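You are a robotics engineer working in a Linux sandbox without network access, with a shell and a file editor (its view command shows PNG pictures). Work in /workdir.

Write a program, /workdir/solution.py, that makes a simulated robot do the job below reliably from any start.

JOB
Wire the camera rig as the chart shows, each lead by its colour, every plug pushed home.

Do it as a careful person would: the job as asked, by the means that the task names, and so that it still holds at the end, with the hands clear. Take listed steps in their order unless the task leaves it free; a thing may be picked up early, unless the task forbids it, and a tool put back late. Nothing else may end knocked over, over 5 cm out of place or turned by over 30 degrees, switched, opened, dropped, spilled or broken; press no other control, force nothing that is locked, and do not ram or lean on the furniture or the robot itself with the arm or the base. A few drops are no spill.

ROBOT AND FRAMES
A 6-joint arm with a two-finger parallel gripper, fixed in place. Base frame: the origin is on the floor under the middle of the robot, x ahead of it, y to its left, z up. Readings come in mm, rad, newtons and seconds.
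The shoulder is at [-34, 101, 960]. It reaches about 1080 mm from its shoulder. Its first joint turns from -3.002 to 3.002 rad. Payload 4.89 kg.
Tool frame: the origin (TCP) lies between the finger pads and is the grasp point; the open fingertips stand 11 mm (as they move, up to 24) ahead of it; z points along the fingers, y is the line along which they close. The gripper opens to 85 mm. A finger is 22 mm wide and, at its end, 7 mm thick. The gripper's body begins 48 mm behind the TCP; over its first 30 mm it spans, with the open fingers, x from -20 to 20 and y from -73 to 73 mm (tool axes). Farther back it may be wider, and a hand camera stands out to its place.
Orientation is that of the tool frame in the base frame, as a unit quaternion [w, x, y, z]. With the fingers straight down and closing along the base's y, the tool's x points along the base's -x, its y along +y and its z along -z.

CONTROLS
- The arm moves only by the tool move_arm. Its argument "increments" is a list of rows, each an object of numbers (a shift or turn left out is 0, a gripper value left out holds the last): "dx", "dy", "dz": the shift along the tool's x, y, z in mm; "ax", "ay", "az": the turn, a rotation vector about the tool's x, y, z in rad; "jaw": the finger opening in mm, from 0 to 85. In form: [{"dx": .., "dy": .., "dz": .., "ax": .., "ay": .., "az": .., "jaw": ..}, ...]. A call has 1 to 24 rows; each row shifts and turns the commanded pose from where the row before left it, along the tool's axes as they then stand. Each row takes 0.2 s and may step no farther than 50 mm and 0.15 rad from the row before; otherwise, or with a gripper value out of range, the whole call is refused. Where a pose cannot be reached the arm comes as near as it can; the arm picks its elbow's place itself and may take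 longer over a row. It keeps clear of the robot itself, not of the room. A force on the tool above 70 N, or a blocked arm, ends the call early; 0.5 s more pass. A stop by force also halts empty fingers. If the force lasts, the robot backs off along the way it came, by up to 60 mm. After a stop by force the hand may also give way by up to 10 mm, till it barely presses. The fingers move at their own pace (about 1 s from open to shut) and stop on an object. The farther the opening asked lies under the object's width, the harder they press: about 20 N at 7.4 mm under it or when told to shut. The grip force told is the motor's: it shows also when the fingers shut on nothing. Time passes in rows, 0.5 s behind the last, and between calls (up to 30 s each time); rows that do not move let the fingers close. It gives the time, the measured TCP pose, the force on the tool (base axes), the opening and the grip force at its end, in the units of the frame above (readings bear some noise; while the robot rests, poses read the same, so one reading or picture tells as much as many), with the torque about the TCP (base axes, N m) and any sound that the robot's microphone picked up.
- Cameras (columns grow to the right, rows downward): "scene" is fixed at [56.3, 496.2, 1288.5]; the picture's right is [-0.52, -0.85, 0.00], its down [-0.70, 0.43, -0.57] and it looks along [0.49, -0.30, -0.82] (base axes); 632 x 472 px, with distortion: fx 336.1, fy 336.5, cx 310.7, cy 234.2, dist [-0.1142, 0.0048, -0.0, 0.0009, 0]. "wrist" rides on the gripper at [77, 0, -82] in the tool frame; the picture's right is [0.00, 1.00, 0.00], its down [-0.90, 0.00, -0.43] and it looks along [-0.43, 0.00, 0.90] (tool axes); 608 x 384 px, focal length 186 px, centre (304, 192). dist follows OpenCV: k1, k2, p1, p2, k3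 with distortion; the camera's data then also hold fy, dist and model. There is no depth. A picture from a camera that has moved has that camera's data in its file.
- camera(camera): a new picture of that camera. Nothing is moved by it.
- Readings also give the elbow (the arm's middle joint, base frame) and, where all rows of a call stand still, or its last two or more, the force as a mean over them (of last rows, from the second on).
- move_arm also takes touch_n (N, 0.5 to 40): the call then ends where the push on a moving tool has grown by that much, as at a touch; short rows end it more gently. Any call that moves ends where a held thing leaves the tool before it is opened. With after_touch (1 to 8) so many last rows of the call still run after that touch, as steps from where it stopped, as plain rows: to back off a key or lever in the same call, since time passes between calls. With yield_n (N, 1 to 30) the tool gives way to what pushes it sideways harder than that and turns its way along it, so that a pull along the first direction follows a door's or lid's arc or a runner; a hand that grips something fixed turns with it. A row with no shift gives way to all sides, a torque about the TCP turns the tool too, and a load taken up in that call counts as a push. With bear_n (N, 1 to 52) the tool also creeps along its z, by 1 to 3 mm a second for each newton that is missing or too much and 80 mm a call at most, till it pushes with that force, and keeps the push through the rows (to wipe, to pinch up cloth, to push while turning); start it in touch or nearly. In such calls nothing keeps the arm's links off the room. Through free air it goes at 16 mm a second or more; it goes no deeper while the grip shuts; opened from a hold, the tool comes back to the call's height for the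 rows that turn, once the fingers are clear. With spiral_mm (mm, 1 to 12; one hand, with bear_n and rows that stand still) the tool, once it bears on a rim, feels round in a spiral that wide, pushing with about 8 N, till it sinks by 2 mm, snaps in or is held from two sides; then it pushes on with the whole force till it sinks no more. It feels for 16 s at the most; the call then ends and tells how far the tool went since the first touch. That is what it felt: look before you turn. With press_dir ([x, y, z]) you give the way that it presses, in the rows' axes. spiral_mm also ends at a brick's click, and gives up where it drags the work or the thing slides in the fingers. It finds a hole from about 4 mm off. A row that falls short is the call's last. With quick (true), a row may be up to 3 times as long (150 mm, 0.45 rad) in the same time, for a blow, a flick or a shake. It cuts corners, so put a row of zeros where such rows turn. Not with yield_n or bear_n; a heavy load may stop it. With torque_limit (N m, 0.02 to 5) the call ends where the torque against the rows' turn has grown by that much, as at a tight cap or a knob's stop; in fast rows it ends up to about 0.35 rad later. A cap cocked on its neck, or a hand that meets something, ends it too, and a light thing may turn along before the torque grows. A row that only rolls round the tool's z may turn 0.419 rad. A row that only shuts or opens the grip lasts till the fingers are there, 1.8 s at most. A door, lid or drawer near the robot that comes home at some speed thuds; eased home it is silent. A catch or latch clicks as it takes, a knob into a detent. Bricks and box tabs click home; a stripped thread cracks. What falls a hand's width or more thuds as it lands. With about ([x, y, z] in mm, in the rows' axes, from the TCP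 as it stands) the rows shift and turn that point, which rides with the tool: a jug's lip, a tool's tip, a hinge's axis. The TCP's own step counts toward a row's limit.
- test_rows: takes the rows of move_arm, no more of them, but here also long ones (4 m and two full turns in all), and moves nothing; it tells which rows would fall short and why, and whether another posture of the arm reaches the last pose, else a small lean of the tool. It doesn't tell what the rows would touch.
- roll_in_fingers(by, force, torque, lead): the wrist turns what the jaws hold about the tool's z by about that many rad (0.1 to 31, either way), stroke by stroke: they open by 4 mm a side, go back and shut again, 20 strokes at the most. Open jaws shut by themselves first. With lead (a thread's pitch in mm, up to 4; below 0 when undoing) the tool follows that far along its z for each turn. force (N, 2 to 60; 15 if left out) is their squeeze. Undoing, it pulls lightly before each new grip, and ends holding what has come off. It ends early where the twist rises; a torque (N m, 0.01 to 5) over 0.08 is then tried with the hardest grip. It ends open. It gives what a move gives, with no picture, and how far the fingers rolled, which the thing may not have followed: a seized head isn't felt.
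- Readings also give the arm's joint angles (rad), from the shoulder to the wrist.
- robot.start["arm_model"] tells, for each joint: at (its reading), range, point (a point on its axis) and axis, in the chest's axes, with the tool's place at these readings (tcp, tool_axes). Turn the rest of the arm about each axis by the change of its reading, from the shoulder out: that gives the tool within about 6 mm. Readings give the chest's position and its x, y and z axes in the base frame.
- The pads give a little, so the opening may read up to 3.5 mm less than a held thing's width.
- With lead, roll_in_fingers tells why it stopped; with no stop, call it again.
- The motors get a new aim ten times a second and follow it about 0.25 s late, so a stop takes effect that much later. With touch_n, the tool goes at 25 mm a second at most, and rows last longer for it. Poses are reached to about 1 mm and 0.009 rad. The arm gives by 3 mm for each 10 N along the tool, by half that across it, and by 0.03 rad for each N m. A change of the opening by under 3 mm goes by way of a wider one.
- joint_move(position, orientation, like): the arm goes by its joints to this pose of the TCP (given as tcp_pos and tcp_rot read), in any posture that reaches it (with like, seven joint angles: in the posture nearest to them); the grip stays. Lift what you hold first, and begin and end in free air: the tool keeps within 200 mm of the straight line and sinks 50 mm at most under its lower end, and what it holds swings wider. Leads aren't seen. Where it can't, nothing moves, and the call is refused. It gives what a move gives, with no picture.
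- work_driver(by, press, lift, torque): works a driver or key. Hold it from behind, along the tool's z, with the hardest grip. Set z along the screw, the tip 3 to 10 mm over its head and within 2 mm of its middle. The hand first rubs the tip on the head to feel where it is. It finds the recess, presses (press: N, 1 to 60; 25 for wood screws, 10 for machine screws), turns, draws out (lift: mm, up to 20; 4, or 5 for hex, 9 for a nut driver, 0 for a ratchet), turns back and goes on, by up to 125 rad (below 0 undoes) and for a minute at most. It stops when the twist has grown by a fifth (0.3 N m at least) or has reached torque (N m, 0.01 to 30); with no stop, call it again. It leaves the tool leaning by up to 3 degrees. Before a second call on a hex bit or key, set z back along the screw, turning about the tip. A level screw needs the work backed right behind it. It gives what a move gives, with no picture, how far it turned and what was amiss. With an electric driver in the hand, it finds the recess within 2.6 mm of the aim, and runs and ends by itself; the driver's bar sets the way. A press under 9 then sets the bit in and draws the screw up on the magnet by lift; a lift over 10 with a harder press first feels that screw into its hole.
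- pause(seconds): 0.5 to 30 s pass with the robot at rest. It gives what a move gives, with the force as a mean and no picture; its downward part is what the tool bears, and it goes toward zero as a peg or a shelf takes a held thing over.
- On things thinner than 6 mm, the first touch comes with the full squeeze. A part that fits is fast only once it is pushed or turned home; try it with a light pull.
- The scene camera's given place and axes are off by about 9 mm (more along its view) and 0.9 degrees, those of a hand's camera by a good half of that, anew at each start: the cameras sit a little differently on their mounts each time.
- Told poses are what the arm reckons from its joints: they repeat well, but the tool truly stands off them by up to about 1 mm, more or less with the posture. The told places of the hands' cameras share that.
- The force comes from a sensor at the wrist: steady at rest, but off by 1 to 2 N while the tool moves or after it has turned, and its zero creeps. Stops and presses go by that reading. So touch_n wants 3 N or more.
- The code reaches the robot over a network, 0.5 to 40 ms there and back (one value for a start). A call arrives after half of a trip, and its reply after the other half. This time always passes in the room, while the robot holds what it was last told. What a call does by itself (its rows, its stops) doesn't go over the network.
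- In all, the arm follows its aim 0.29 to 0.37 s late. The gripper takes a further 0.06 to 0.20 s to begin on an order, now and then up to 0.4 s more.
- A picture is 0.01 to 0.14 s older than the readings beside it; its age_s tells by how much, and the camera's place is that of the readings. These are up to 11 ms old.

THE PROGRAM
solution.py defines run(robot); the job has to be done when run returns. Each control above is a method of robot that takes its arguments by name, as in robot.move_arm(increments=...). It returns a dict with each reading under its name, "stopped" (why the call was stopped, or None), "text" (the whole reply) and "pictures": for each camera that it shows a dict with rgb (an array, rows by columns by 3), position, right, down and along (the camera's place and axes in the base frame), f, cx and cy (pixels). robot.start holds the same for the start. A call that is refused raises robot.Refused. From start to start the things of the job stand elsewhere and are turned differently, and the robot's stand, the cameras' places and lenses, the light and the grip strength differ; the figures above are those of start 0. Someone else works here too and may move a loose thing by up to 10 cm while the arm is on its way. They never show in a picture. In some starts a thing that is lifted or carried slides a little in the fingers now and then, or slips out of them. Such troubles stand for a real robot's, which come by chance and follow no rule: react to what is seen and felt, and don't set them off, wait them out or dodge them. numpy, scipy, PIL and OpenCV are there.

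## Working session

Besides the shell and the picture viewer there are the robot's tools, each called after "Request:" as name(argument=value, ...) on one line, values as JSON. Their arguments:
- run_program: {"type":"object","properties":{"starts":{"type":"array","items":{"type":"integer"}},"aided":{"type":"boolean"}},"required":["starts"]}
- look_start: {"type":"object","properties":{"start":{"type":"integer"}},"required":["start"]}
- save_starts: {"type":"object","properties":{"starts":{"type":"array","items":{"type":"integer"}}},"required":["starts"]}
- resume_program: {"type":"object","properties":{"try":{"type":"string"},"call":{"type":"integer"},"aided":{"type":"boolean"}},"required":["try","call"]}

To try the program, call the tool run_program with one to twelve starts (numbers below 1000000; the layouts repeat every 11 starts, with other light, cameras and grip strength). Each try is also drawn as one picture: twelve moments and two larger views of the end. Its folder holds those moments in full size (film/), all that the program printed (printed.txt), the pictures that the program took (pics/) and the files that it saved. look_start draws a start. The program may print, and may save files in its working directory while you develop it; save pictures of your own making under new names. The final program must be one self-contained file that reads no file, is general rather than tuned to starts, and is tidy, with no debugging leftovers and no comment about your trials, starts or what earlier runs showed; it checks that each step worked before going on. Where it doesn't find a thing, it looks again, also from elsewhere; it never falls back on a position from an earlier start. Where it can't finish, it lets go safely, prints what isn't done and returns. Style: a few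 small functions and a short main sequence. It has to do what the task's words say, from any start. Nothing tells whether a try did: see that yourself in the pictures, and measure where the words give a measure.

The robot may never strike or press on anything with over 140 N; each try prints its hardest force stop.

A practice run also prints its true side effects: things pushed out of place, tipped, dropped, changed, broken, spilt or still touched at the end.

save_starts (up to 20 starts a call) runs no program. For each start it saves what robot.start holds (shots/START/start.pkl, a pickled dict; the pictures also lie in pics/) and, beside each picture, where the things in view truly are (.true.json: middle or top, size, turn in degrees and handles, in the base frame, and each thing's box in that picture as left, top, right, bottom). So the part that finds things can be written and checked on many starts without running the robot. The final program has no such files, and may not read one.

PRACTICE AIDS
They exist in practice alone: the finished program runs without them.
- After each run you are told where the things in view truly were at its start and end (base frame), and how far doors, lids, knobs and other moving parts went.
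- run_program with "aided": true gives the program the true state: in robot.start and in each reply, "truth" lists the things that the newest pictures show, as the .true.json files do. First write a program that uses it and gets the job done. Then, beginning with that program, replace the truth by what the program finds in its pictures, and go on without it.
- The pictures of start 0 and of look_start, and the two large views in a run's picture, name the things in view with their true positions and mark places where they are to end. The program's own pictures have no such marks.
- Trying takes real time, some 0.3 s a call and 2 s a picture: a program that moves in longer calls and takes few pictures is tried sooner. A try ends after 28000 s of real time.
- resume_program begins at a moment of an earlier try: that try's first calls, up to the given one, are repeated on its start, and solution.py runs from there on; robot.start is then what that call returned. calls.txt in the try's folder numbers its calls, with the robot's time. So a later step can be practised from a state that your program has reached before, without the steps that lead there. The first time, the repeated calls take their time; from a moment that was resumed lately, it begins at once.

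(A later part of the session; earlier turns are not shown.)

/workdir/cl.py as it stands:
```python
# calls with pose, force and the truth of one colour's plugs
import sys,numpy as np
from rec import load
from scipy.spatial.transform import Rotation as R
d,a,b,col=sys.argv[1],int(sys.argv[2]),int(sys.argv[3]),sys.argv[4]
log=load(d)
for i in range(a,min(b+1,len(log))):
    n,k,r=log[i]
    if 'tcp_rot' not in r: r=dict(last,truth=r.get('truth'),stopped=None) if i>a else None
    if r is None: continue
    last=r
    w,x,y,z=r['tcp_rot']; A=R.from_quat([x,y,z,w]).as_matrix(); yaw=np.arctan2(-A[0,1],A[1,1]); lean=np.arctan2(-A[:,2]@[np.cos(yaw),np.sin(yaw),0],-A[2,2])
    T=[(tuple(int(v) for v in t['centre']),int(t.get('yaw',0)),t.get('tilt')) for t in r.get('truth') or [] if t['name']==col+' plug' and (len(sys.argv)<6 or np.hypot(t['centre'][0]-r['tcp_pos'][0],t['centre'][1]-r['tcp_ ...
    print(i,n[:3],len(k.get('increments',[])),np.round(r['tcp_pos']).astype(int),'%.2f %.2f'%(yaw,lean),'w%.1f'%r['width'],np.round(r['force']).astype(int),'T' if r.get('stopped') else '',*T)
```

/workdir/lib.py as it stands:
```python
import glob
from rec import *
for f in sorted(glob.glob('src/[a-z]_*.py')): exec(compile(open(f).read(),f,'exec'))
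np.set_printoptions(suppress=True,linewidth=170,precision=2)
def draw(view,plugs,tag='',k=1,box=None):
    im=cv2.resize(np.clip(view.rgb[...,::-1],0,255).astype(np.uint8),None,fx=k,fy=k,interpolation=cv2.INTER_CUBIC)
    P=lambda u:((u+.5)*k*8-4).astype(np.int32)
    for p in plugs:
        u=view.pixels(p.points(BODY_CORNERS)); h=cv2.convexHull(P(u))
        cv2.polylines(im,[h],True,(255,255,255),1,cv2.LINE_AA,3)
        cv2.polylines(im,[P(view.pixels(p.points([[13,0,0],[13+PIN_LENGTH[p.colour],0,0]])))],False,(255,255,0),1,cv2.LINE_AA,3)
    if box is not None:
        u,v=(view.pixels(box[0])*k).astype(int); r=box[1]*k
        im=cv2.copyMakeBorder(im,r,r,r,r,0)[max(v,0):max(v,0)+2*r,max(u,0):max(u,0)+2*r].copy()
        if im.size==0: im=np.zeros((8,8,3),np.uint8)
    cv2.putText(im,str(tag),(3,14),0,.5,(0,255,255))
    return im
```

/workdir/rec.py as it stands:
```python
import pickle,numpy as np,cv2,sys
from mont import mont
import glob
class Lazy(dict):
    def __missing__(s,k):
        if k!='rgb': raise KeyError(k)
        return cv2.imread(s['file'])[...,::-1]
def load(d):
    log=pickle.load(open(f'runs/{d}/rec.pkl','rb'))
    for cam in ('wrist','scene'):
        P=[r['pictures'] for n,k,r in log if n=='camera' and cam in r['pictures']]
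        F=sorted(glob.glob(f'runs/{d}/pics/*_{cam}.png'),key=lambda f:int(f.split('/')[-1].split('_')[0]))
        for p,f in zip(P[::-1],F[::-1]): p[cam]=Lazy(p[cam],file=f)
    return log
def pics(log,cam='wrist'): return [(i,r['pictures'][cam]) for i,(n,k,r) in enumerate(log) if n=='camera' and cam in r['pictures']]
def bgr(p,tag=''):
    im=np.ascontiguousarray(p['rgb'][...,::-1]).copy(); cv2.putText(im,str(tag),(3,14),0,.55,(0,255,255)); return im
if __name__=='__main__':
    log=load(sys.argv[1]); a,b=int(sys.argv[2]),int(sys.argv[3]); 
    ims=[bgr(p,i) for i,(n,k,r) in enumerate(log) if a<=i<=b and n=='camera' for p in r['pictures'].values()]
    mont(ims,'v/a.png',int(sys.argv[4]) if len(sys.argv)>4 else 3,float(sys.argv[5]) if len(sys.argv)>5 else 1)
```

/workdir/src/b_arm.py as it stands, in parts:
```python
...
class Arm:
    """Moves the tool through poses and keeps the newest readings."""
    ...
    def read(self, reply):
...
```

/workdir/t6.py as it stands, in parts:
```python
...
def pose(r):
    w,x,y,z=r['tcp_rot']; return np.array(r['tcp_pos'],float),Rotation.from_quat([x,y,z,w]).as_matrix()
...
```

```bash
cd /workdir; python3 cl.py 031_start102 432 444 purple 2>&1 | cut -c1-150; python3 - <<'E'
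from lib import *
for d,a,b in (('030_start79',340,400),('031_start92',495,566),('031_start83',590,622)):
    log=pickle.load(open(f'runs/{d}/rec.pkl','rb')); o=[]
    for i in range(a,b):
        n,k,r=log[i]
        if 'spiral_mm' in k or 'spiral_mm' in log[i+1][1] or 'blocked' in str(r.get('stopped')):
            j=i if n!='camera' else i-1
            A=Arm.__new__(Arm); A.aim=np.eye(3)*0; A.pops=0; A.read(log[j][2]); o.append('%d%s:%.2f'%(i,'*'*('spiral_mm' in k),A.pose[4]))
            if 'blocked' in str(r.get('stopped')): o.append(r['stopped'][:140]+str(A.pose))
    print(d,' '.join(o))
E
grep -n "force on the tool passed\|rig moved\|left the tool" runs/031_start92/log.txt runs/031_start83/log.txt | cut -c1-170; python3 replay.py 031_start92:8,17 031_start83:8 031_start90:8 031_start102:3,6 031_start96:11 030_start85:9
```

```text
432 mov 1 [838 371 768] -2.15 0.80 w14.0 [ 0  0 -1]  ((829, 101, 816), -23, 1) ((841, 374, 748), -151, 92)
433 cam 0 [838 371 768] -2.15 0.80 w14.0 [ 0  0 -1]  ((829, 101, 816), -23, 1) ((841, 374, 748), -151, 92)
434 mov 1 [838 371 768] -2.15 0.80 w24.9 [0 0 0]  ((829, 101, 816), -23, 1) ((841, 374, 747), -125, 92)
435 mov 4 [829 360 767] -2.15 0.80 w24.9 [0 1 0]  ((829, 101, 816), -23, 1) ((841, 374, 747), -125, 92)
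436 mov 1 [829 360 767] -2.15 0.80 w14.0 [0 0 1]  ((829, 101, 816), -23, 1) ((839, 375, 747), -142, 91)
437 cam 0 [829 360 767] -2.15 0.80 w14.0 [0 0 1]  ((829, 101, 816), -23, 1) ((839, 375, 747), -142, 91)
438 mov 24 [784 281 926] -0.94 0.10 w14.0 [-1 -2 -5]  ((829, 101, 816), -22, 1) ((784, 281, 900), 126, 51)
439 mov 24 [ 720   92 1058] 0.16 -0.54 w14.0 [  3  10 -16]  ((827, 80, 859), -18, 10) ((733, 94, 1034), -170, 32)
440 mov 2 [ 715   69 1070] 0.16 -0.54 w14.0 [  1  12 -17]  ((827, 71, 871), -18, 14) ((728, 72, 1047), -169, 33)
441 cam 0 [ 715   69 1070] 0.16 -0.54 w14.0 [  1  12 -17]  ((827, 71, 872), -18, 14) ((728, 71, 1047), -169, 33)
442 mov 13 [ 688   58 1004] 0.09 -0.66 w0.0 [0 3 2] T ((749, 63, 816), 24, 1) ((670, -2, 794), -85, 91)
443 mov 1 [ 689   58 1004] 0.09 -0.65 w31.9 [-1  2  1]  ((749, 63, 816), 24, 1) ((670, -2, 794), -85, 90)
444 mov 4 [ 689   59 1063] 0.09 -0.65 w31.9 [0 0 0]  ((749, 63, 816), 24, 1) ((670, -2, 794), -85, 90)
030_start79 352:-0.65 353*:-0.76 367:-0.77 368*:-0.88 382:-0.88 383*:-1.05 397:-1.06 398*:-1.20
031_start92 502:-0.52 503*:-0.56 504*:-0.61 505*:-0.65 506*:-0.68 521:-0.68 522*:-0.74 523*:-0.74 524*:-0.79 525*:-0.83 540:-0.83 541*:-0.88 542*:-0.91 543*:-0.96 544*:-1.02 559:-1.02 560*:-1.05 561*:-1.14 562*:-1.25 563*:-1.31 stopped in row 3: the arm was blocked (forearm on something outside); the commanded pose is now the measured one[717.2  312.6  826.    -0.89  -1.31]
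031_start83 598:-0.92 599*:-0.96 600*:-1.03 601*:-1.12 602*:-1.22 stopped in row 3: the arm was blocked (forearm on something outside); the commanded pose is now the measured one[627.6  240.8  826.6   -0.71  -1.22] 617:-1.22 618*:-1.23 stopped in row 3: the arm was blocked (forearm on something outside); the commanded pose is now the measured one[626.8  240.8  830.5   -0.72  -1.23] 619*:-1.24 stopped in row 3: the arm was blocked (forearm on something outside); the commanded pose is now the measured one[625.5  241.2  830.6   -0.72  -1.24] 620*:-1.24 stopped in row 3: the arm was blocked (forearm on something outside); the commanded pose is now the measured one[624.4  241.1  831.6   -0.72  -1.24] 621*:-1.24 stopped in row 3: the arm was blocked (forearm on something outside); the commanded pose is now the measured one[624.4  241.1  831.6   -0.72  -1.24]
runs/031_start92/log.txt:243:   [666] STOP stopped in row 3: the held thing left the tool; the commanded pose is now the measured one
runs/031_start92/log.txt:244:   mishap stopped in row 3: the held thing left the tool; the commande
runs/031_start92/log.txt:769:   [1992] STOP stopped in row 18: the force on the tool passed its limit at 70 N (the readings are from after the stop); the 
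runs/031_start92/log.txt:770:   mishap stopped in row 18: the force on the tool passed its limit at
runs/031_start92/log.txt:773:   [2009] STOP stopped in row 10: the force on the tool passed its limit at 70 N (the readings are from after the stop); the 
runs/031_start92/log.txt:774:   mishap stopped in row 10: the force on the tool passed its limit at
runs/031_start92/log.txt:777:   [2024] STOP stopped in row 20: the force on the tool passed its limit at 70 N (the readings are from after the stop); the 
runs/031_start92/log.txt:778:   mishap stopped in row 20: the force on the tool passed its limit at
runs/031_start92/log.txt:802:   [2112] STOP stopped in row 5: the force on the tool passed its limit at 140 N (the readings are from after the stop); the 
runs/031_start92/log.txt:804:   mishap stopped in row 5: the force on the tool passed its limit at 
runs/031_start92/log.txt:807:   [2128] STOP stopped in row 8: the held thing left the tool; the commanded pose is now the measured one
runs/031_start92/log.txt:808:   mishap stopped in row 8: the held thing left the tool; the commande
runs/031_start83/log.txt:703:   [1835] STOP stopped in row 4: the force on the tool passed its limit at 19114 N (the readings are from after the stop); th
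runs/031_start83/log.txt:705:   mishap stopped in row 4: the force on the tool passed its limit at 
runs/031_start83/log.txt:741:<run_path>.Mishap: stopped in row 4: the force on the tool passed its limit at 19114 N (the readings are from after the stop); the commanded 
```

View /workdir/v/a.png

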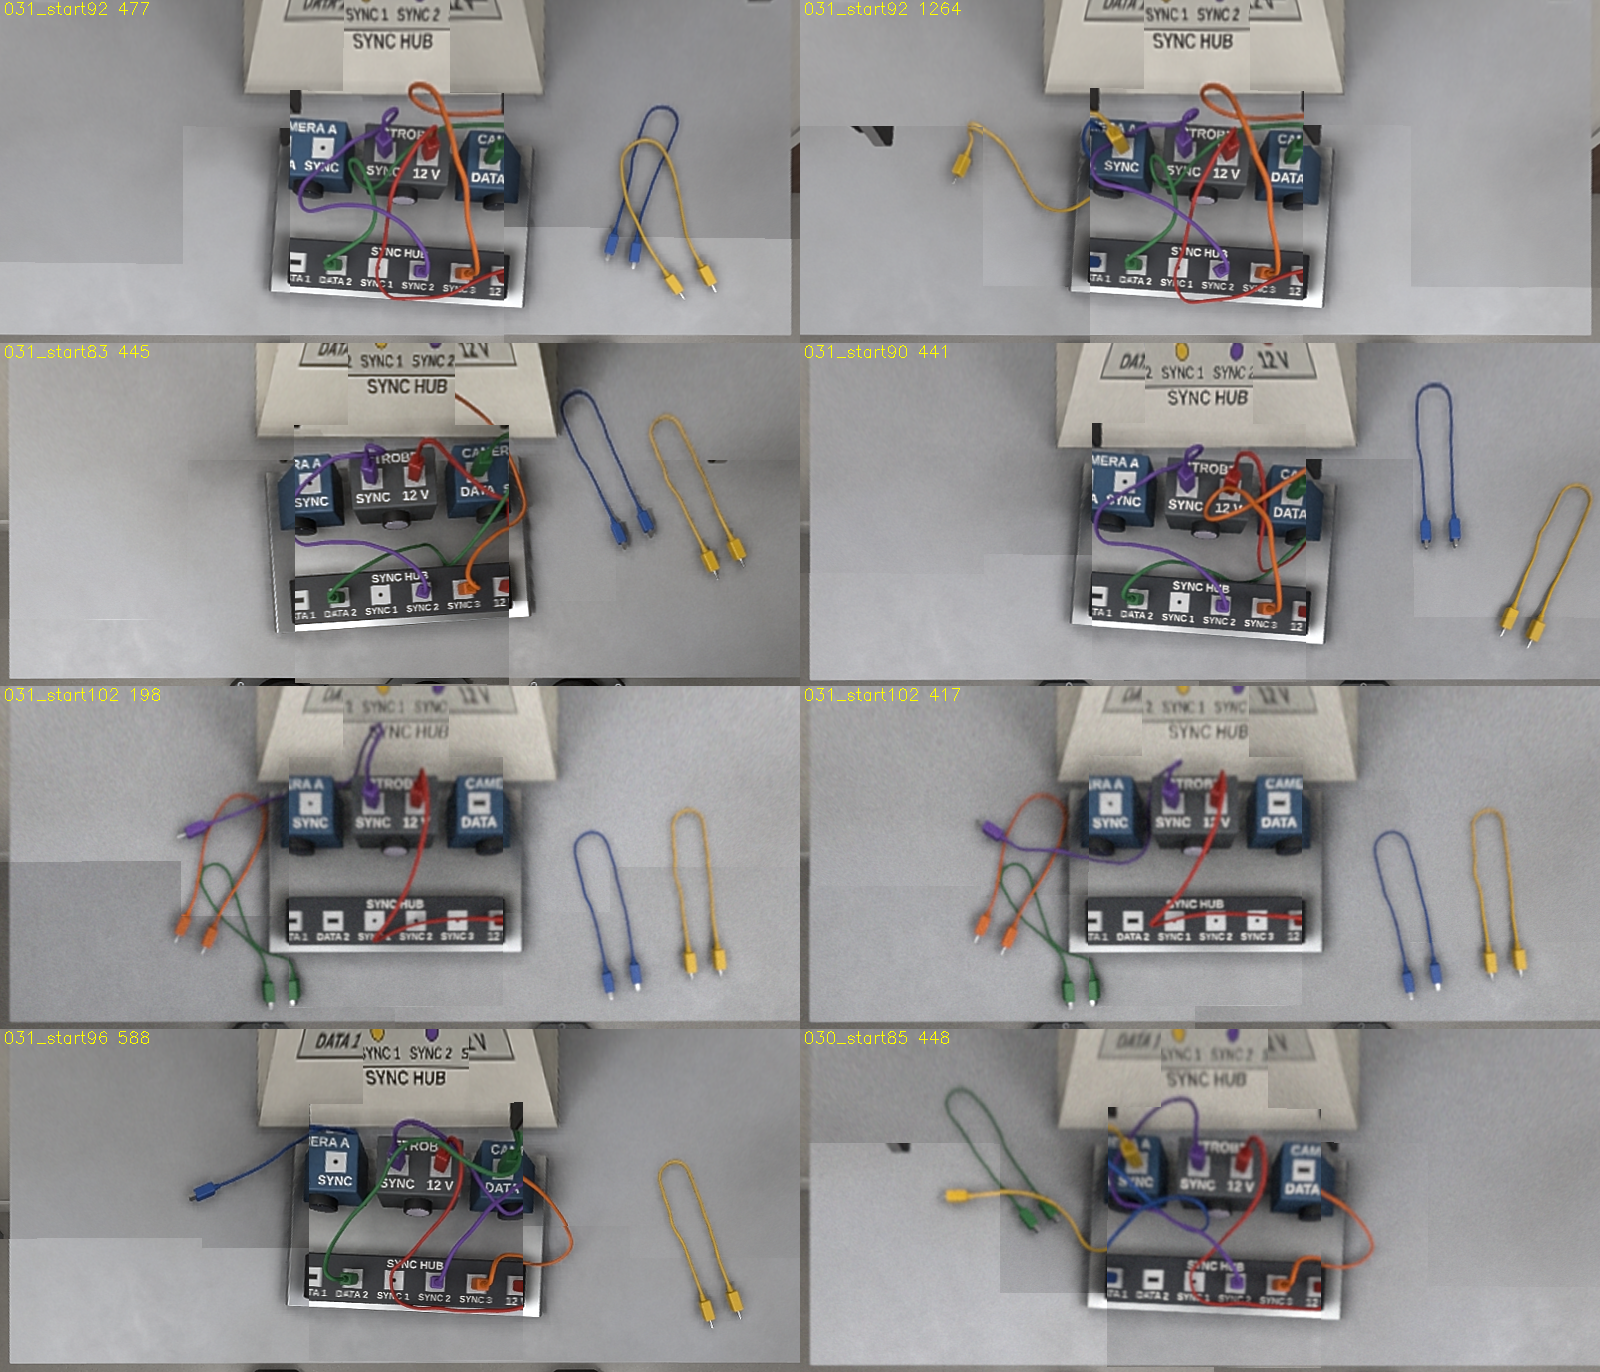

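```bash
cd /workdir; ls; wc -l src/*; cat mk.sh; cat src/g_do.py
```

```text
base.py
cal1.npy
cl.py
crop.py
e1.py
e2.py
e3.py
e4.py
e5.py
ed.py
exp.py
fin.py
first.pkl
g1.py
g2.py
g3.py
g4.py
g5.py
g6.py
gaps.py
gaps2.py
gaps3.py
grips.pkl
lg.py
lib.py
mk.sh
mkx.py
mont.py
o1.txt
o2.txt
pics
pin
pinch.py
pinch2.py
pinch3.py
pinch_rows.pkl
poses.pkl
pv.py
pv2.py
rec.py
replay.py
resid.py
runs
scenes.pkl
shots
show.py
sol_009.py
solution.py
solution_bak.py
sq.py
src
src_009
src_012
src_014
src_015
src_019
src_021
src_024
src_025
src_028
src_030
src_031
st1.py
st2.py
st3.py
start0
survey.pkl
sv.py
t1.py
t10.py
t11.py
t12.py
t13.py
t14.py
t15.py
t16.py
t17.py
t18.py
t19.py
t2.py
t20.py
t21.py
t22.py
t23.py
t24.py
t25.py
t26.py
t27.py
t28.py
t29.py
t3.py
t30.py
t31.py
t32.py
t33.py
t34.py
t4.py
t5.py
t6.py
t7.py
t8.py
t9.py
tr.py
tr2.py
v
x_case.py
x_reach.py
z.py
   61 src/a_head.py
  125 src/b_arm.py
  116 src/c_rig.py
  128 src/d_scene.py
   28 src/dev.py
  279 src/e_plugs.py
  300 src/f_plan.py
  518 src/g_do.py
 1555 total
cat src/[a-z]_*.py src/dev.py > solution.py; python3 -m pyflakes solution.py 2>/dev/null | grep -v "REC\|traceback\|'time'\|redefinition"; python3 -c "import ast;ast.parse(open('solution.py').read())"; date


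# ---------------------------------------------------------------- looking

def side_views(arm, rig):
    """Pictures of both halves of the table and of the rig between them."""
    side, views = 1 if arm.place[1] > rig[1] else -1, []
    for y, lean in ((300, 0.15), (300, -0.35), (0, 0.0), (-300, -0.35), (-300, 0.15)):
        arm.move([rig[0] + 75, rig[1] + side * y, rig[2] + 186, 0, lean], jaw=WIDE, rest=1)
        views.append(arm.look())
    return views


def set_up(arm):
    """The scene with the wiring that the chart shows, or None."""
    rig, views = find_rig(arm)
    if rig is None:
        return None
    scene = Scene(rig, views + side_views(arm, rig))
    for back, up, lean in ((270, 290, -0.85), (240, 340, -0.7), (300, 250, -1.0), (220, 400, -0.5)):
        travel(arm, scene, [*scene.chart_point(0, 0) + [-back, 0, up], 0, lean], WIDE, 200)
        scene.wiring = read_chart(scene, arm.look())
        if scene.wiring:
            return scene
    return None


def follow_rig(scene, view):
    """Put the rig where its white squares and the plugs in it show now, if that is clearly not where it stood."""
    white = np.clip((view.rgb * scene.gain).min(2) / 50 - 1.4, 0, 1)
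    marks = [(colour_maps(scene, view)[hold.colour], SOCKETS[[k]] + 13 * UP) for k, hold in scene.plugged.items()]
    marks += [(white, SOCKETS[k] + WHITE_SPOTS) for k in range(12) if k not in scene.plugged]
    marks += [(1 - white, (SOCKETS[[k]] + SOCKETS[k + 1]) / 2) for k in (0, 1, 2, 3, 4, 6, 8, 10)]
    marks = [(cv2.GaussianBlur(image, (0, 0), 1.5), spots) for image, spots in marks]

    def match(places, yaw):
        return np.mean([sample(image, view.pixels(places[:, None] + spots @ turn(z=yaw).T)).mean(1)
                        for image, spots in marks], 0)

    place, yaw = scene.origin, scene.yaw
    for step, count in ((6.0, 18), (1.0, 5)):
        steps = step * np.arange(-count, count + 1)
        places, yaws = place + [[x, y, 0] for x in steps for y in steps], yaw + steps / 200
        scores = np.array([match(places, yaw) for yaw in yaws])
        place, yaw = places[scores.max(0).argmax()], yaws[scores.max(1).argmax()]
    if scores.max() > max(match(scene.origin[None], scene.yaw)[0] + 0.15, 0.7):
        print("   rig moved", place, yaw)  # DEV
        scene.place_rig(np.array([*place, yaw]))


def survey(arm, scene):
    """Look over the table; follow the rig if it has moved, and forget any plug that has left its socket."""
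    side = 300 if arm.place[1] > scene.origin[1] else -300
    travel(arm, scene, [*scene.origin + [75, side, 186], 0, 0.15], AJAR, 150)
    views = side_views(arm, scene.origin)
    follow_rig(scene, views[2])
    shown = {socket: max(filled(scene, view, standing(scene, hold.colour, socket)) for view in views)
             for socket, hold in scene.plugged.items()}
    for rank, socket in enumerate(sorted(shown, key=shown.get)):
        bare = all(filled(scene, views[2], standing(scene, colour, socket)) < 0.1 for colour in HUES)
        if shown[socket] < 0.5 and (bare or rank < arm.pops):
            print("   not standing", scene.plugged[socket].colour, socket)  # DEV
            del scene.plugged[socket]
    arm.pops = 0
    return Leads(scene, views)


def close_views(arm, scene, place, heading):
    """Pictures from close by on both sides of something that lies along a heading."""
    outward, views = np.arctan2(place[1], place[0]), []
    stances = [(up, yaw, 0) for up in (55, 95) for yaw in (heading + np.pi, heading, outward)]
    stances += [(up, outward + off, lean) for up in (95, 150, 230) for lean in (0, -0.45) for off in (0, 0.7, -0.7)]
    for aside in (60, -60):
        poses = []
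        for up, yaw, lean in stances:
            pose = np.array([*place + aside * flat(heading + np.pi / 2), yaw, lean])
            pose[:3] -= tool_axes(pose) @ [50, 0, up]
            poses.append(best_winding(scene, pose, AJAR, 40))
        pose, gap = max(poses, key=lambda pair: min(pair[1], 12))
        if gap < 2:
            raise Mishap("no room to look")
        travel(arm, scene, pose, AJAR, 62)
        views.append(arm.look())
    return views


def inspect(arm, scene, plug, tries):
    """A close look at a plug: the plug (None if it isn't there) and the pictures; of a pair, each has its turn."""
    views = close_views(arm, scene, plug.place, plug.heading)
    patches = [Patch(scene, view, plug.colour, plug.place, 36) for view in views]
    guesses = [Plug(plug.colour, plug.state + [0, 0, 0, about, 0, 0]) for about in (0, np.pi)]
    plug = min((fit_plug(patches, guess, [8, 8, 8, 0.5, 0.3, 0.3]) for guess in guesses), key=lambda p: p.misfit)
    if plug.misfit > 0.95 and not scene.filled_sockets(plug.colour):
        twin = fit_pair(scene, patches, plug)[tries % 2]
        print("   pair %.2f -> %.2f" % (plug.misfit, twin.misfit))  # DEV
        plug = twin if twin.misfit < 0.6 * plug.misfit else plug
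    print("   seen", plug, '%.2f' % min(filled(scene, view, plug) for view in views))  # DEV
    if min(filled(scene, view, plug) for view in views) < 0.6:
        return None, views
    if abs(plug.dip) < 0.07 and abs(plug.roll) < 0.15 and abs(plug.place[2] - scene.table - 7) < 1.8:
        level = Plug(plug.colour, [*plug.place[:2], scene.table + 7, plug.heading, 0, 0])
        plug = fit_plug(patches, level, [3, 3, 0, 0.2, 0, 0], plug.others)
    return plug, views


# ---------------------------------------------------------------- taking plugs

def let_go(arm, opening=AJAR):
    arm.jaw(opening)
    back = arm.pose.copy()
    back[:3] += 25 * (UP - arm.axes[:, 2])
    arm.move(back, raised(back, 30), step=20)


def wound(arm, pose):
    """The pose, with the wrist wound as it is now."""
    return np.array([*pose[:3], arm.pose[3] + wrap(pose[3] - arm.pose[3]), pose[4]])


def look_again(arm, scene, plug, slack):
    """The plug as the hand's camera shows it now, or None if it is gone or partly hidden; and the picture."""
    view = arm.look()
    patches = [Patch(scene, view, plug.colour, plug.place, 38)]
    guesses = [Plug(plug.colour, [*plug.points([ahead, 0, 0]), *plug.state[3:]]) for ahead in (0, -13, 10)]
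    again = min((fit_plug(patches, guess, slack, plug.others) for guess in guesses), key=lambda p: p.misfit)
    shift = (again.place - plug.place) @ plug.axes
    print("   again", shift, "%.2f" % filled(scene, view, again))  # DEV
    return again if filled(scene, view, again) > 0.75 and np.all(np.abs(shift[:2]) < [24, 9]) else None, view


def close_on(arm, scene, plug, lean, reverse, under):
    """Lower the fingers round a plug and shut them, anew if it has slid along; how it sits in them, or None."""
    for least, most in ((-3, 7), (-4.5, 8), (-4.5, 10)):
        pose = wound(arm, grip_pose(plug, lean, reverse, under))
        if not arm.move(raised(pose, 2), pose, step=5, touch_n=7):
            arm.move(raised(arm.pose, 0.7))
        if arm.place[2] > pose[2] + under - 1.2:
            if arm.width < 20:
                break
            arm.jaw(18.5)
            continue
        arm.jaw(0.0)
        height, roll = max(plug.place[2], scene.table + arm.width / 2), np.pi / 4 if arm.width > 17 else plug.roll
        gripped = Plug(plug.colour, [*plug.place[:2], height, plug.heading, plug.dip, roll])
        seen, view = look_again(arm, scene, gripped, [3, 3, 0, 0.3, 0, 0])
        if seen is None or arm.width > 21 or back_to_front(scene, view, seen):
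            break
        ahead = (seen.place - plug.place - arm.place + pose[:3]) @ flat(plug.heading)
        if 12.5 < arm.width < (16.5 if lean else 21) and least - 3 * (not lean) < ahead < most:
            return Hold(seen, arm.place, arm.axes, view)
        arm.jaw(AJAR + 2)
        plug = Plug(plug.colour, [*seen.place[:2], *plug.state[2:]])
    print("   no grip", (arm.pose - pose).round(2), arm.width)  # DEV
    return let_go(arm, AJAR + 4)


def pick(arm, scene, plug, lean, reverse, under, ahead=0):
    """Grip a plug where it lies, the fingers coming down that far ahead of it; how it sits in them, or None."""
    travel(arm, scene, raised(grip_pose(plug, lean, reverse, under), 30), AJAR, 80)
    plug = look_again(arm, scene, plug, [6, 6, 0, 0.4, 0, 0])[0]
    if plug is None:
        return None
    pose = wound(arm, grip_pose(plug, lean, reverse, under))
    start = moved(pose, ahead, plug.heading)
    arm.move(raised(start, 16), step=15)
    if ahead:
        arm.move(start, pose, step=4, touch_n=8)
    return close_on(arm, scene, plug, lean, reverse, under)


def put_down(arm, scene, hold, pose):
    """Bring the held plug down on the table at a pose, pin first so that its cable trails behind."""
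    behind = raised(pose, 30)
    behind[:3] += 30 * flat(pose[3]) * (-1 if hold.reversed else 1)
    arm.move(*route(scene, arm.pose, behind, AJAR, 60), raised(pose, 10), step=25)
    arm.move(raised(pose, -1), step=4, touch_n=5)


def tilt_hand(arm, scene, hold, heading, lean):
    """Lean the hand over a plug just put down, the loosened fingers keeping it in line, and grip it again."""
    place = arm.place + arm.axes @ hold.place - 2 * flat(heading)
    plug = Plug(hold.colour, [*place[:2], scene.table + 7, heading, 0, 0])
    arm.jaw(arm.width + 3.5)
    tilts = np.linspace(max(arm.pose[4], 0.05), lean, 8)
    if arm.move(*(wound(arm, grip_pose(plug, tilt, under=3)) for tilt in tilts), step=25, touch_n=12):
        return close_on(arm, scene, plug, lean, False, 4.5)
    return let_go(arm, AJAR + 9)


def grasp(arm, scene, leads, plug, views):
    """Get a plug into the leaning hand, straight away or by way of a free place; how it sits there, or None."""
    def depth(along):
        over_cable = crowding(scene, views, plug, along, (-5,)) > 0.02
        return np.clip(plug.place[2] - scene.table - (4.8 if over_cable else 2.5), 2.2, 6)

    level = abs(plug.dip) < 0.15 and abs(plug.roll) < 0.25
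    lean = level and crowding(scene, views, plug, (-22, 11), (1, 5)) < 0.02 and tilt_for(scene, plug)
    print("   crowd %.2f %.2f" % tuple(crowding(scene, views, plug, (-22, 11), h) for h in ((1, 5), (-5,))))  # DEV
    print("   lean", lean)  # DEV
    hold = lean and pick(arm, scene, plug, lean, False, depth((-22, 11)))
    if hold:
        return hold
    plan, ahead = plan_shift(scene, leads, plug), way_in(scene, views, plug)
    print("   shift", plan and (plan[0], plan[1].place[:2].round().tolist(), round(np.degrees(plan[1].heading)), plan[3]))  # DEV
    if ahead: print("   slide", ahead)  # DEV
    hold = plan and pick(arm, scene, plug, 0, plan[0], depth((ahead - 12, ahead + 11)), ahead)
    if not hold:
        return None
    reverse, laid, yaw, lean = plan
    scene.rests[plug.colour].append(laid.place)
    pose = hold.lying(laid.place, laid.heading)
    put_down(arm, scene, hold, np.array([*pose[:3], yaw, pose[4]]))
    return let_go(arm, AJAR + 9) if reverse else tilt_hand(arm, scene, hold, laid.heading, lean)


def give_back(arm, scene, leads, hold):
    """Lay a plug that won't go in on the table again."""
    side = 1 if scene.local(arm.place)[1] > 0 else -1
    near = Plug(hold.colour, [*scene.room([60, side * 300, 7 - HUB_HEIGHT]), side * np.pi / 2, 0, 0])
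    poses = (best_winding(scene, hold.lying(laid.place, laid.heading), AJAR, 25) for laid in resting_places(scene, leads, near))
    arm.move(raised(arm.pose, max(0, scene.table + 200 - arm.place[2])))
    put_down(arm, scene, hold, next((pose for pose, gap in poses if gap > 6), hold.lying(near.place, near.heading)))
    let_go(arm, AJAR + 9)


# ---------------------------------------------------------------- plugging in

def hanging_way(scene, leads, colour, start, goal, lean):
    """Poses that lift a whole lead and carry it, clear of the rig and well inside the table's edges, to over a place."""
    middle = np.median(np.vstack([leads.points[colour], start]), 0)
    here, there = scene.local(np.array([middle, goal]))[:, 1]
    stops = [((start + middle) / 2, 240), (middle, 470 if abs(here) > 230 else 590)]
    stops += [(scene.room([60, y, 0]), 590) for y in np.sign(there) * np.array([-220, 0, 220]) if (y - here) * there > 0]
    return [aloft(scene, scene.inside(place), height, np.arctan2(place[1], place[0]) / 2, lean) for place, height in stops]


def lay_out(arm, scene, leads, hold, spot, yaw):
    """Lift the whole lead and lay its other plug at a spot, on the way to its device; a picture from aloft."""
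    away = (spot - scene.sockets[scene.wiring[hold.colour][0]]) * [1, 1, 0]
    away /= np.linalg.norm(away)
    lean = max(hold.lean - np.pi / 2, -0.55)
    over = aloft(scene, spot + 15 * away, 470, yaw, lean)
    carry(arm, scene, 70, *hanging_way(scene, leads, hold.colour, arm.place, spot, lean), over, step=28, rest=8)
    view = arm.look()
    arm.move(raised(over, -50), aloft(scene, spot - 60 * away, 345, yaw, lean), step=16)
    return view


def bring_over(arm, scene, hold, socket, yaw):
    """Lift a lead's second plug and let the slack down between the devices and the hub; a picture from aloft."""
    ends, lean = list(scene.wiring[hold.colour]), max(hold.lean - np.pi / 2, -0.55)
    halfway, gap = (arm.place + scene.sockets[ends].mean(0)) / 2, scene.room([70, SOCKETS[ends, 1].mean(), 0])
    carry(arm, scene, 80, aloft(scene, halfway, 260, yaw, lean), aloft(scene, gap, 330, yaw, lean), step=25, rest=1)
    return arm.look()


def socket_shift(scene, view, socket):
    """How far a socket's square shows from where it was taken to be; nothing if it is hidden."""
    local, pixels = matched_corners(view, [*scene.origin, scene.yaw], 9)
    own = np.linalg.norm(local - SOCKETS[socket], axis=1) < 20
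    print("   square", own.any())  # DEV
    return (view.on_level(pixels[own], scene.sockets[socket][2]) - scene.room(local[own])).mean(0) if own.any() else 0


def comb_way(scene, pose, heading):
    """Poses that take the pin from before a socket across it, round what lies behind it and back to the hole."""
    def point(radius, angle):
        poses = [moved(pose, distance, heading + angle) for distance in np.linspace(radius, 14, 8)]
        return next((free for free in poses if clearance(scene, free, 14) > 0), poses[-1])

    return np.array([point(22, np.pi), pose, point(19, 1.35), point(50, 0.16), point(50, -0.16), point(19, -1.35), pose])


def feel_top(arm, poses):
    """How far above these poses the pin meets the top; the lowest counts, since a cable may lie there."""
    heights = []
    for pose in poses:
        arm.move(raised(pose, 11), step=15)
        arm.move(raised(pose, -6), step=3, touch_n=5)
        heights.append(arm.place[2] - pose[2])
    print("   top %.1f/%.1f" % tuple(heights))  # DEV
    return min(*heights, 8)


def push_in(arm, scene, hold, socket, yaw, heading):
    """Comb cables off a socket along a heading and push the held plug in; how deep it went, and whether it snapped."""
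    way = comb_way(scene, hold.upright(scene.sockets[socket], yaw), heading)
    arm.move(raised(way[0], 70), raised(way[0], 32), step=20, rest=1)
    way[:, :3] += socket_shift(scene, arm.look(), socket)
    way[:, 2] += feel_top(arm, [moved(way[-1], 14, heading + 2.2), way[0]])
    pose = way[-1]
    arm.move(raised(arm.pose, 2), step=8)
    if not any(arm.move(*raised(poses, 1.3), step=8, touch_n=7) for poses in (way[1:], [pose])):
        print("   sweep stopped")  # DEV
        arm.move(raised(arm.pose, 8), raised(pose, 8), raised(pose, 3), step=8)
    arm.look()  # DEV
    for force in (11, 14, 17, 22):
        arm.feel_in(force)
        print("   force %d depth %.1f" % (force, pose[2] - arm.place[2]), arm.heard)  # DEV
        if "snap" in arm.heard or pose[2] - arm.place[2] < 2:
            break
    arm.look()  # DEV
    sank = -arm.reply.get("the tool went since the first touch", [0, 0, 0])[2]  # DEV
    print("   in %d yaw %.2f" % (socket, yaw - scene.yaw), arm.reply.get("heard"), "depth %.1f sank %.1f" % (pose[2] - arm.place[2], sank), (arm.place - pose[:3])[:2], arm.width)  # DEV
    return pose[2] - arm.place[2], "snap" in arm.heard


def draw_out(arm, scene, hold, socket, depth):
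    """Shut the fingers on a plug whose pin is that deep in a socket, and draw it out."""
    arm.jaw(0.0)
    if not 12.5 < arm.width < 21:
        raise Mishap("the plug isn't in the fingers")
    hold.measure(standing(scene, hold.colour, socket, max(PIN_LENGTH[hold.colour] - depth, 0)), arm.place, arm.axes)
    scene.plugged.pop(socket, None)
    before = arm.pops
    arm.move(raised(arm.pose, 20), step=5)
    arm.pops = max(before, arm.pops - 1)


def plug_in(arm, scene, hold, socket, wish):
    """Push the held plug in till it snaps home at its full depth, and let go; or else keep hold of it."""
    inwards = scene.yaw + np.pi * (socket > 5)
    for heading, margin in ((inwards, 0.2), (inwards + np.pi, 0.5), (inwards, 0.8), (inwards + np.pi, 1.2)):
        yaw, gap = entry_yaw(scene, hold, socket, hold.on_edge, wish)
        if arm.width < 12.5 or gap < -4:
            return
        depth, snapped = push_in(arm, scene, hold, socket, yaw, heading)
        if snapped and depth > PIN_LENGTH[hold.colour] - margin:
            scene.plugged[socket], hold.home = hold, arm.pose
            let_go(arm)
            arm.look()  # DEV
            return
        if depth > 5:
            arm.jaw(arm.width + 3.5)
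            fingers = arm.place[2] - finger_drop(arm.pose[4]) - scene.sockets[socket][2]
            arm.move(raised(arm.pose, np.clip(5 - fingers, 0, 4)), step=4)
            draw_out(arm, scene, hold, socket, depth)
        elif hold.colour in BLADED:
            hold.on_edge = not hold.on_edge
        arm.move(raised(arm.pose, 50), step=12)


def connect(arm, scene, leads, hold):
    """Take the held plug to its socket, the device's first, and plug it in."""
    socket = scene.empty_sockets(hold.colour)[0]
    if scene.filled_sockets(hold.colour):
        wish = np.sign(scene.local(arm.place)[1]) * (1.9 if socket > 5 else 0.15)
        view = bring_over(arm, scene, hold, socket, np.clip(wish, -1.5, 1.5))
    else:
        spot = landing_place(scene, leads, hold.colour)[1]
        scene.landings[hold.colour].append(spot)
        print("   land", spot.round(), scene.local(spot).round())  # DEV
        wish = np.sign(scene.local(spot)[1]) * 1.9
        view = lay_out(arm, scene, leads, hold, spot, np.clip(wish, -1.5, 1.5))
    if hold.on_edge is None:
        hold.on_edge = hold.colour in BLADED and blade_on_edge(hold, [hold.view, view])
    plug_in(arm, scene, hold, socket, wish)


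def deliver(arm, scene, leads, hold):
    """Connect the held plug; whatever stays in the fingers is laid back on the table."""
    try:
        connect(arm, scene, leads, hold)
    finally:
        if 1.5 < arm.width < 21:
            give_back(arm, scene, leads, hold)


# ---------------------------------------------------------------- leads that offer no plug to grip

def unplug(arm, scene, socket):
    """Pull a plug out of its socket again; how it sits in the fingers, or None."""
    hold = scene.plugged[socket]
    back = raised(hold.home, 25)
    back[:3] -= 25 * tool_axes(back)[:, 2]
    travel(arm, scene, raised(back, 30), AJAR + 6, 185)
    if not arm.move(back, raised(hold.home, 0.4), step=6, touch_n=8):
        return let_go(arm)
    draw_out(arm, scene, hold, socket, PIN_LENGTH[hold.colour])
    return hold


def take_cable(arm, scene, colour, place, heading):
    """Grip a cable from above near a place; True if it is in the fingers."""
    views = close_views(arm, scene, place, heading)
    spots = place + np.array([[0, y, z] for y in np.arange(-25, 25.1) for z in np.arange(-3, 70.0)]) @ turn(z=heading).T
    cover = np.mean([np.min([sample(colour_maps(scene, view)[colour], view.pixels(spots + x * flat(heading)))
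                             for view in views], 0) for x in (-4, 0, 4)], 0)
    if cover.max() < 0.6:
        return False
    best = spots[np.argmax(np.minimum(cover, 0.9) - 0.002 * np.linalg.norm(spots - place, axis=1))]
    core = np.average(spots, axis=0, weights=cover ** 2 * (np.linalg.norm(spots - best, axis=1) < 6))
    poses = [best_winding(scene, np.array([*core + 24 * UP, heading + about, 0]), AJAR) for about in (0, np.pi)]
    pose, gap = max(poses, key=lambda pair: pair[1])
    print("   cable", place, core, gap)  # DEV
    if gap <= -1:
        return False
    travel(arm, scene, raised(pose, 25), AJAR - 3, 80)
    if not arm.move(raised(pose, -8), step=5, touch_n=5):
        arm.move(raised(arm.pose, 0.7))
    arm.jaw(0.0)
    print("   cable width", arm.width, arm.place - pose[:3])  # DEV
    if not 1.5 < arm.width < 16:
        let_go(arm)
        return False
    return True


def spread_out(arm, scene, leads, colour, setbacks):
    """Take a lead by its cable and lay it out on a free stretch of the table."""
    for place, heading in cable_places(scene, leads, colour):
        poses = [np.array([*place + 26 * UP, heading + about, 0]) for about in (0, np.pi)]
        if not setbacks.at(colour, place) and max(best_winding(scene, pose, AJAR)[1] for pose in poses) > 1:
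            setbacks.add(colour, place)
            if take_cable(arm, scene, colour, place, heading):
                first, last = free_stretch(scene, leads, colour)
                print("   stretch", first, last, scene.edge_distance(np.array([first, last])))  # DEV
                way = hanging_way(scene, leads, colour, place, first, -0.4)
                way += [aloft(scene, first, height, 0, -0.4) for height in (450, 380)]
                carry(arm, scene, 70, *way, aloft(scene, last, 45, 0, 0), step=22)
                let_go(arm, AJAR + 9)
            return


def start_over(arm, scene, leads, colour, setbacks):
    """Lift a lead as a whole, by its plug in the rig or by its cable, to lay it elsewhere."""
    print("   start over", colour)  # DEV
    setbacks.restarts[colour] += 1
    for socket in scene.filled_sockets(colour):
        hold = unplug(arm, scene, socket)
        if hold:
            return deliver(arm, scene, leads, hold)
    return spread_out(arm, scene, leads, colour, setbacks)


# ---------------------------------------------------------------- the job

class Setbacks:
    """Where things have been tried already, and how often each lead has been started over."""

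    def __init__(self):
        self.places, self.restarts = [], dict.fromkeys(HUES, 0)

    def add(self, colour, place):
        self.places.append((colour, place))

    def at(self, colour, place):
        return sum(c == colour and np.linalg.norm(p - place) < 12 for c, p in self.places)


def choose(scene, leads, setbacks):
    """The colour to go on with (None if there is none) and its best plug (None if the lead has to be started over).

    Leads on top come first; then those of the middle sockets, so that none has to pass under another's arch.
    """
    def lead_merit(colour):
        if scene.filled_sockets(colour):
            return 70
        from_rig = np.abs(scene.local(np.vstack([leads.points[colour], SHOULDER]))[:, 1]).mean()
        further_in = sum(0 < SOCKETS[k, 1] / SOCKETS[scene.wiring[colour][0], 1] < 1
                         for k in range(6, 12) if k not in scene.plugged)
        return (min(landing_place(scene, leads, colour)[0], 40) / 2 - 12 * min(leads.covered[colour], 3) ** 1.6
                - 0.03 * from_rig - 26 * further_in)

    def plug_merit(plug):
        free = leads.space(plug.colour, plug)(plug.points([[x, y, 0] for x in (-12, 0, 8) for y in (-9, 9)])).min()
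        doubtful = sum(filled(scene, view, plug) > 0.6 for view in leads.views) < 2
        return (2 * np.clip(free, -3, 10) + 5 * bool(tilt_for(scene, plug)) - 20 * doubtful
                - 45 * setbacks.at(plug.colour, plug.place) - 50 * hemmed_in(scene, plug))

    choices = [(-160, None, None)]
    for colour in filter(scene.empty_sockets, HUES):
        merit = lead_merit(colour)
        choices += [(merit + plug_merit(plug), colour, plug) for plug in leads.plugs[colour]]
        choices.append((merit - 24 - 15 * setbacks.restarts[colour], colour, None))
    print("  ", " ".join("%s%.0f" % (c[0], m) for m, c, p in choices if p))  # DEV
    return max(choices, key=lambda choice: choice[0])[1:]


def next_step(arm, scene, leads, colour, sighting, setbacks):
    """Put one more plug in, or else change something so that it may work the next time."""
    if sighting is None:
        return start_over(arm, scene, leads, colour, setbacks)
    tries = setbacks.at(colour, sighting.place)
    setbacks.add(colour, sighting.place)
    plug, views = inspect(arm, scene, sighting, tries)
    if plug is None:
        return setbacks.add(colour, sighting.place)
    hold = grasp(arm, scene, leads, plug, views)
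    if hold:
        deliver(arm, scene, leads, hold)


def wire_up(arm, scene):
    """Go on, looking over the table before each step, till all plugs stand in their sockets or nothing is left to try."""
    setbacks = Setbacks()
    for steps_left in range(STEPS, -1, -1):
        with arm.guarded():
            leads = survey(arm, scene)
            print("[%d] %.0fs" % (len(REC.log), arm.reply["clock"]), sorted(scene.plugged))  # DEV
            colour, sighting = choose(scene, leads, setbacks)
            if colour is None or not steps_left:
                return
            next_step(arm, scene, leads, colour, sighting, setbacks)


def run(robot):
    np.set_printoptions(suppress=True, precision=1, linewidth=200)  # DEV
    arm, scene = Arm(robot), None
    for _ in range(3):
        with arm.guarded():
            scene = scene or set_up(arm)
    if scene is None:
        print("Not done: the rig or its chart wasn't found.")
        return
    wire_up(arm, scene)
    missing = [colour for colour in HUES if scene.empty_sockets(colour)]
    print("Not done, still to be connected: " + ", ".join(missing) if missing else "All six leads are connected.")
```

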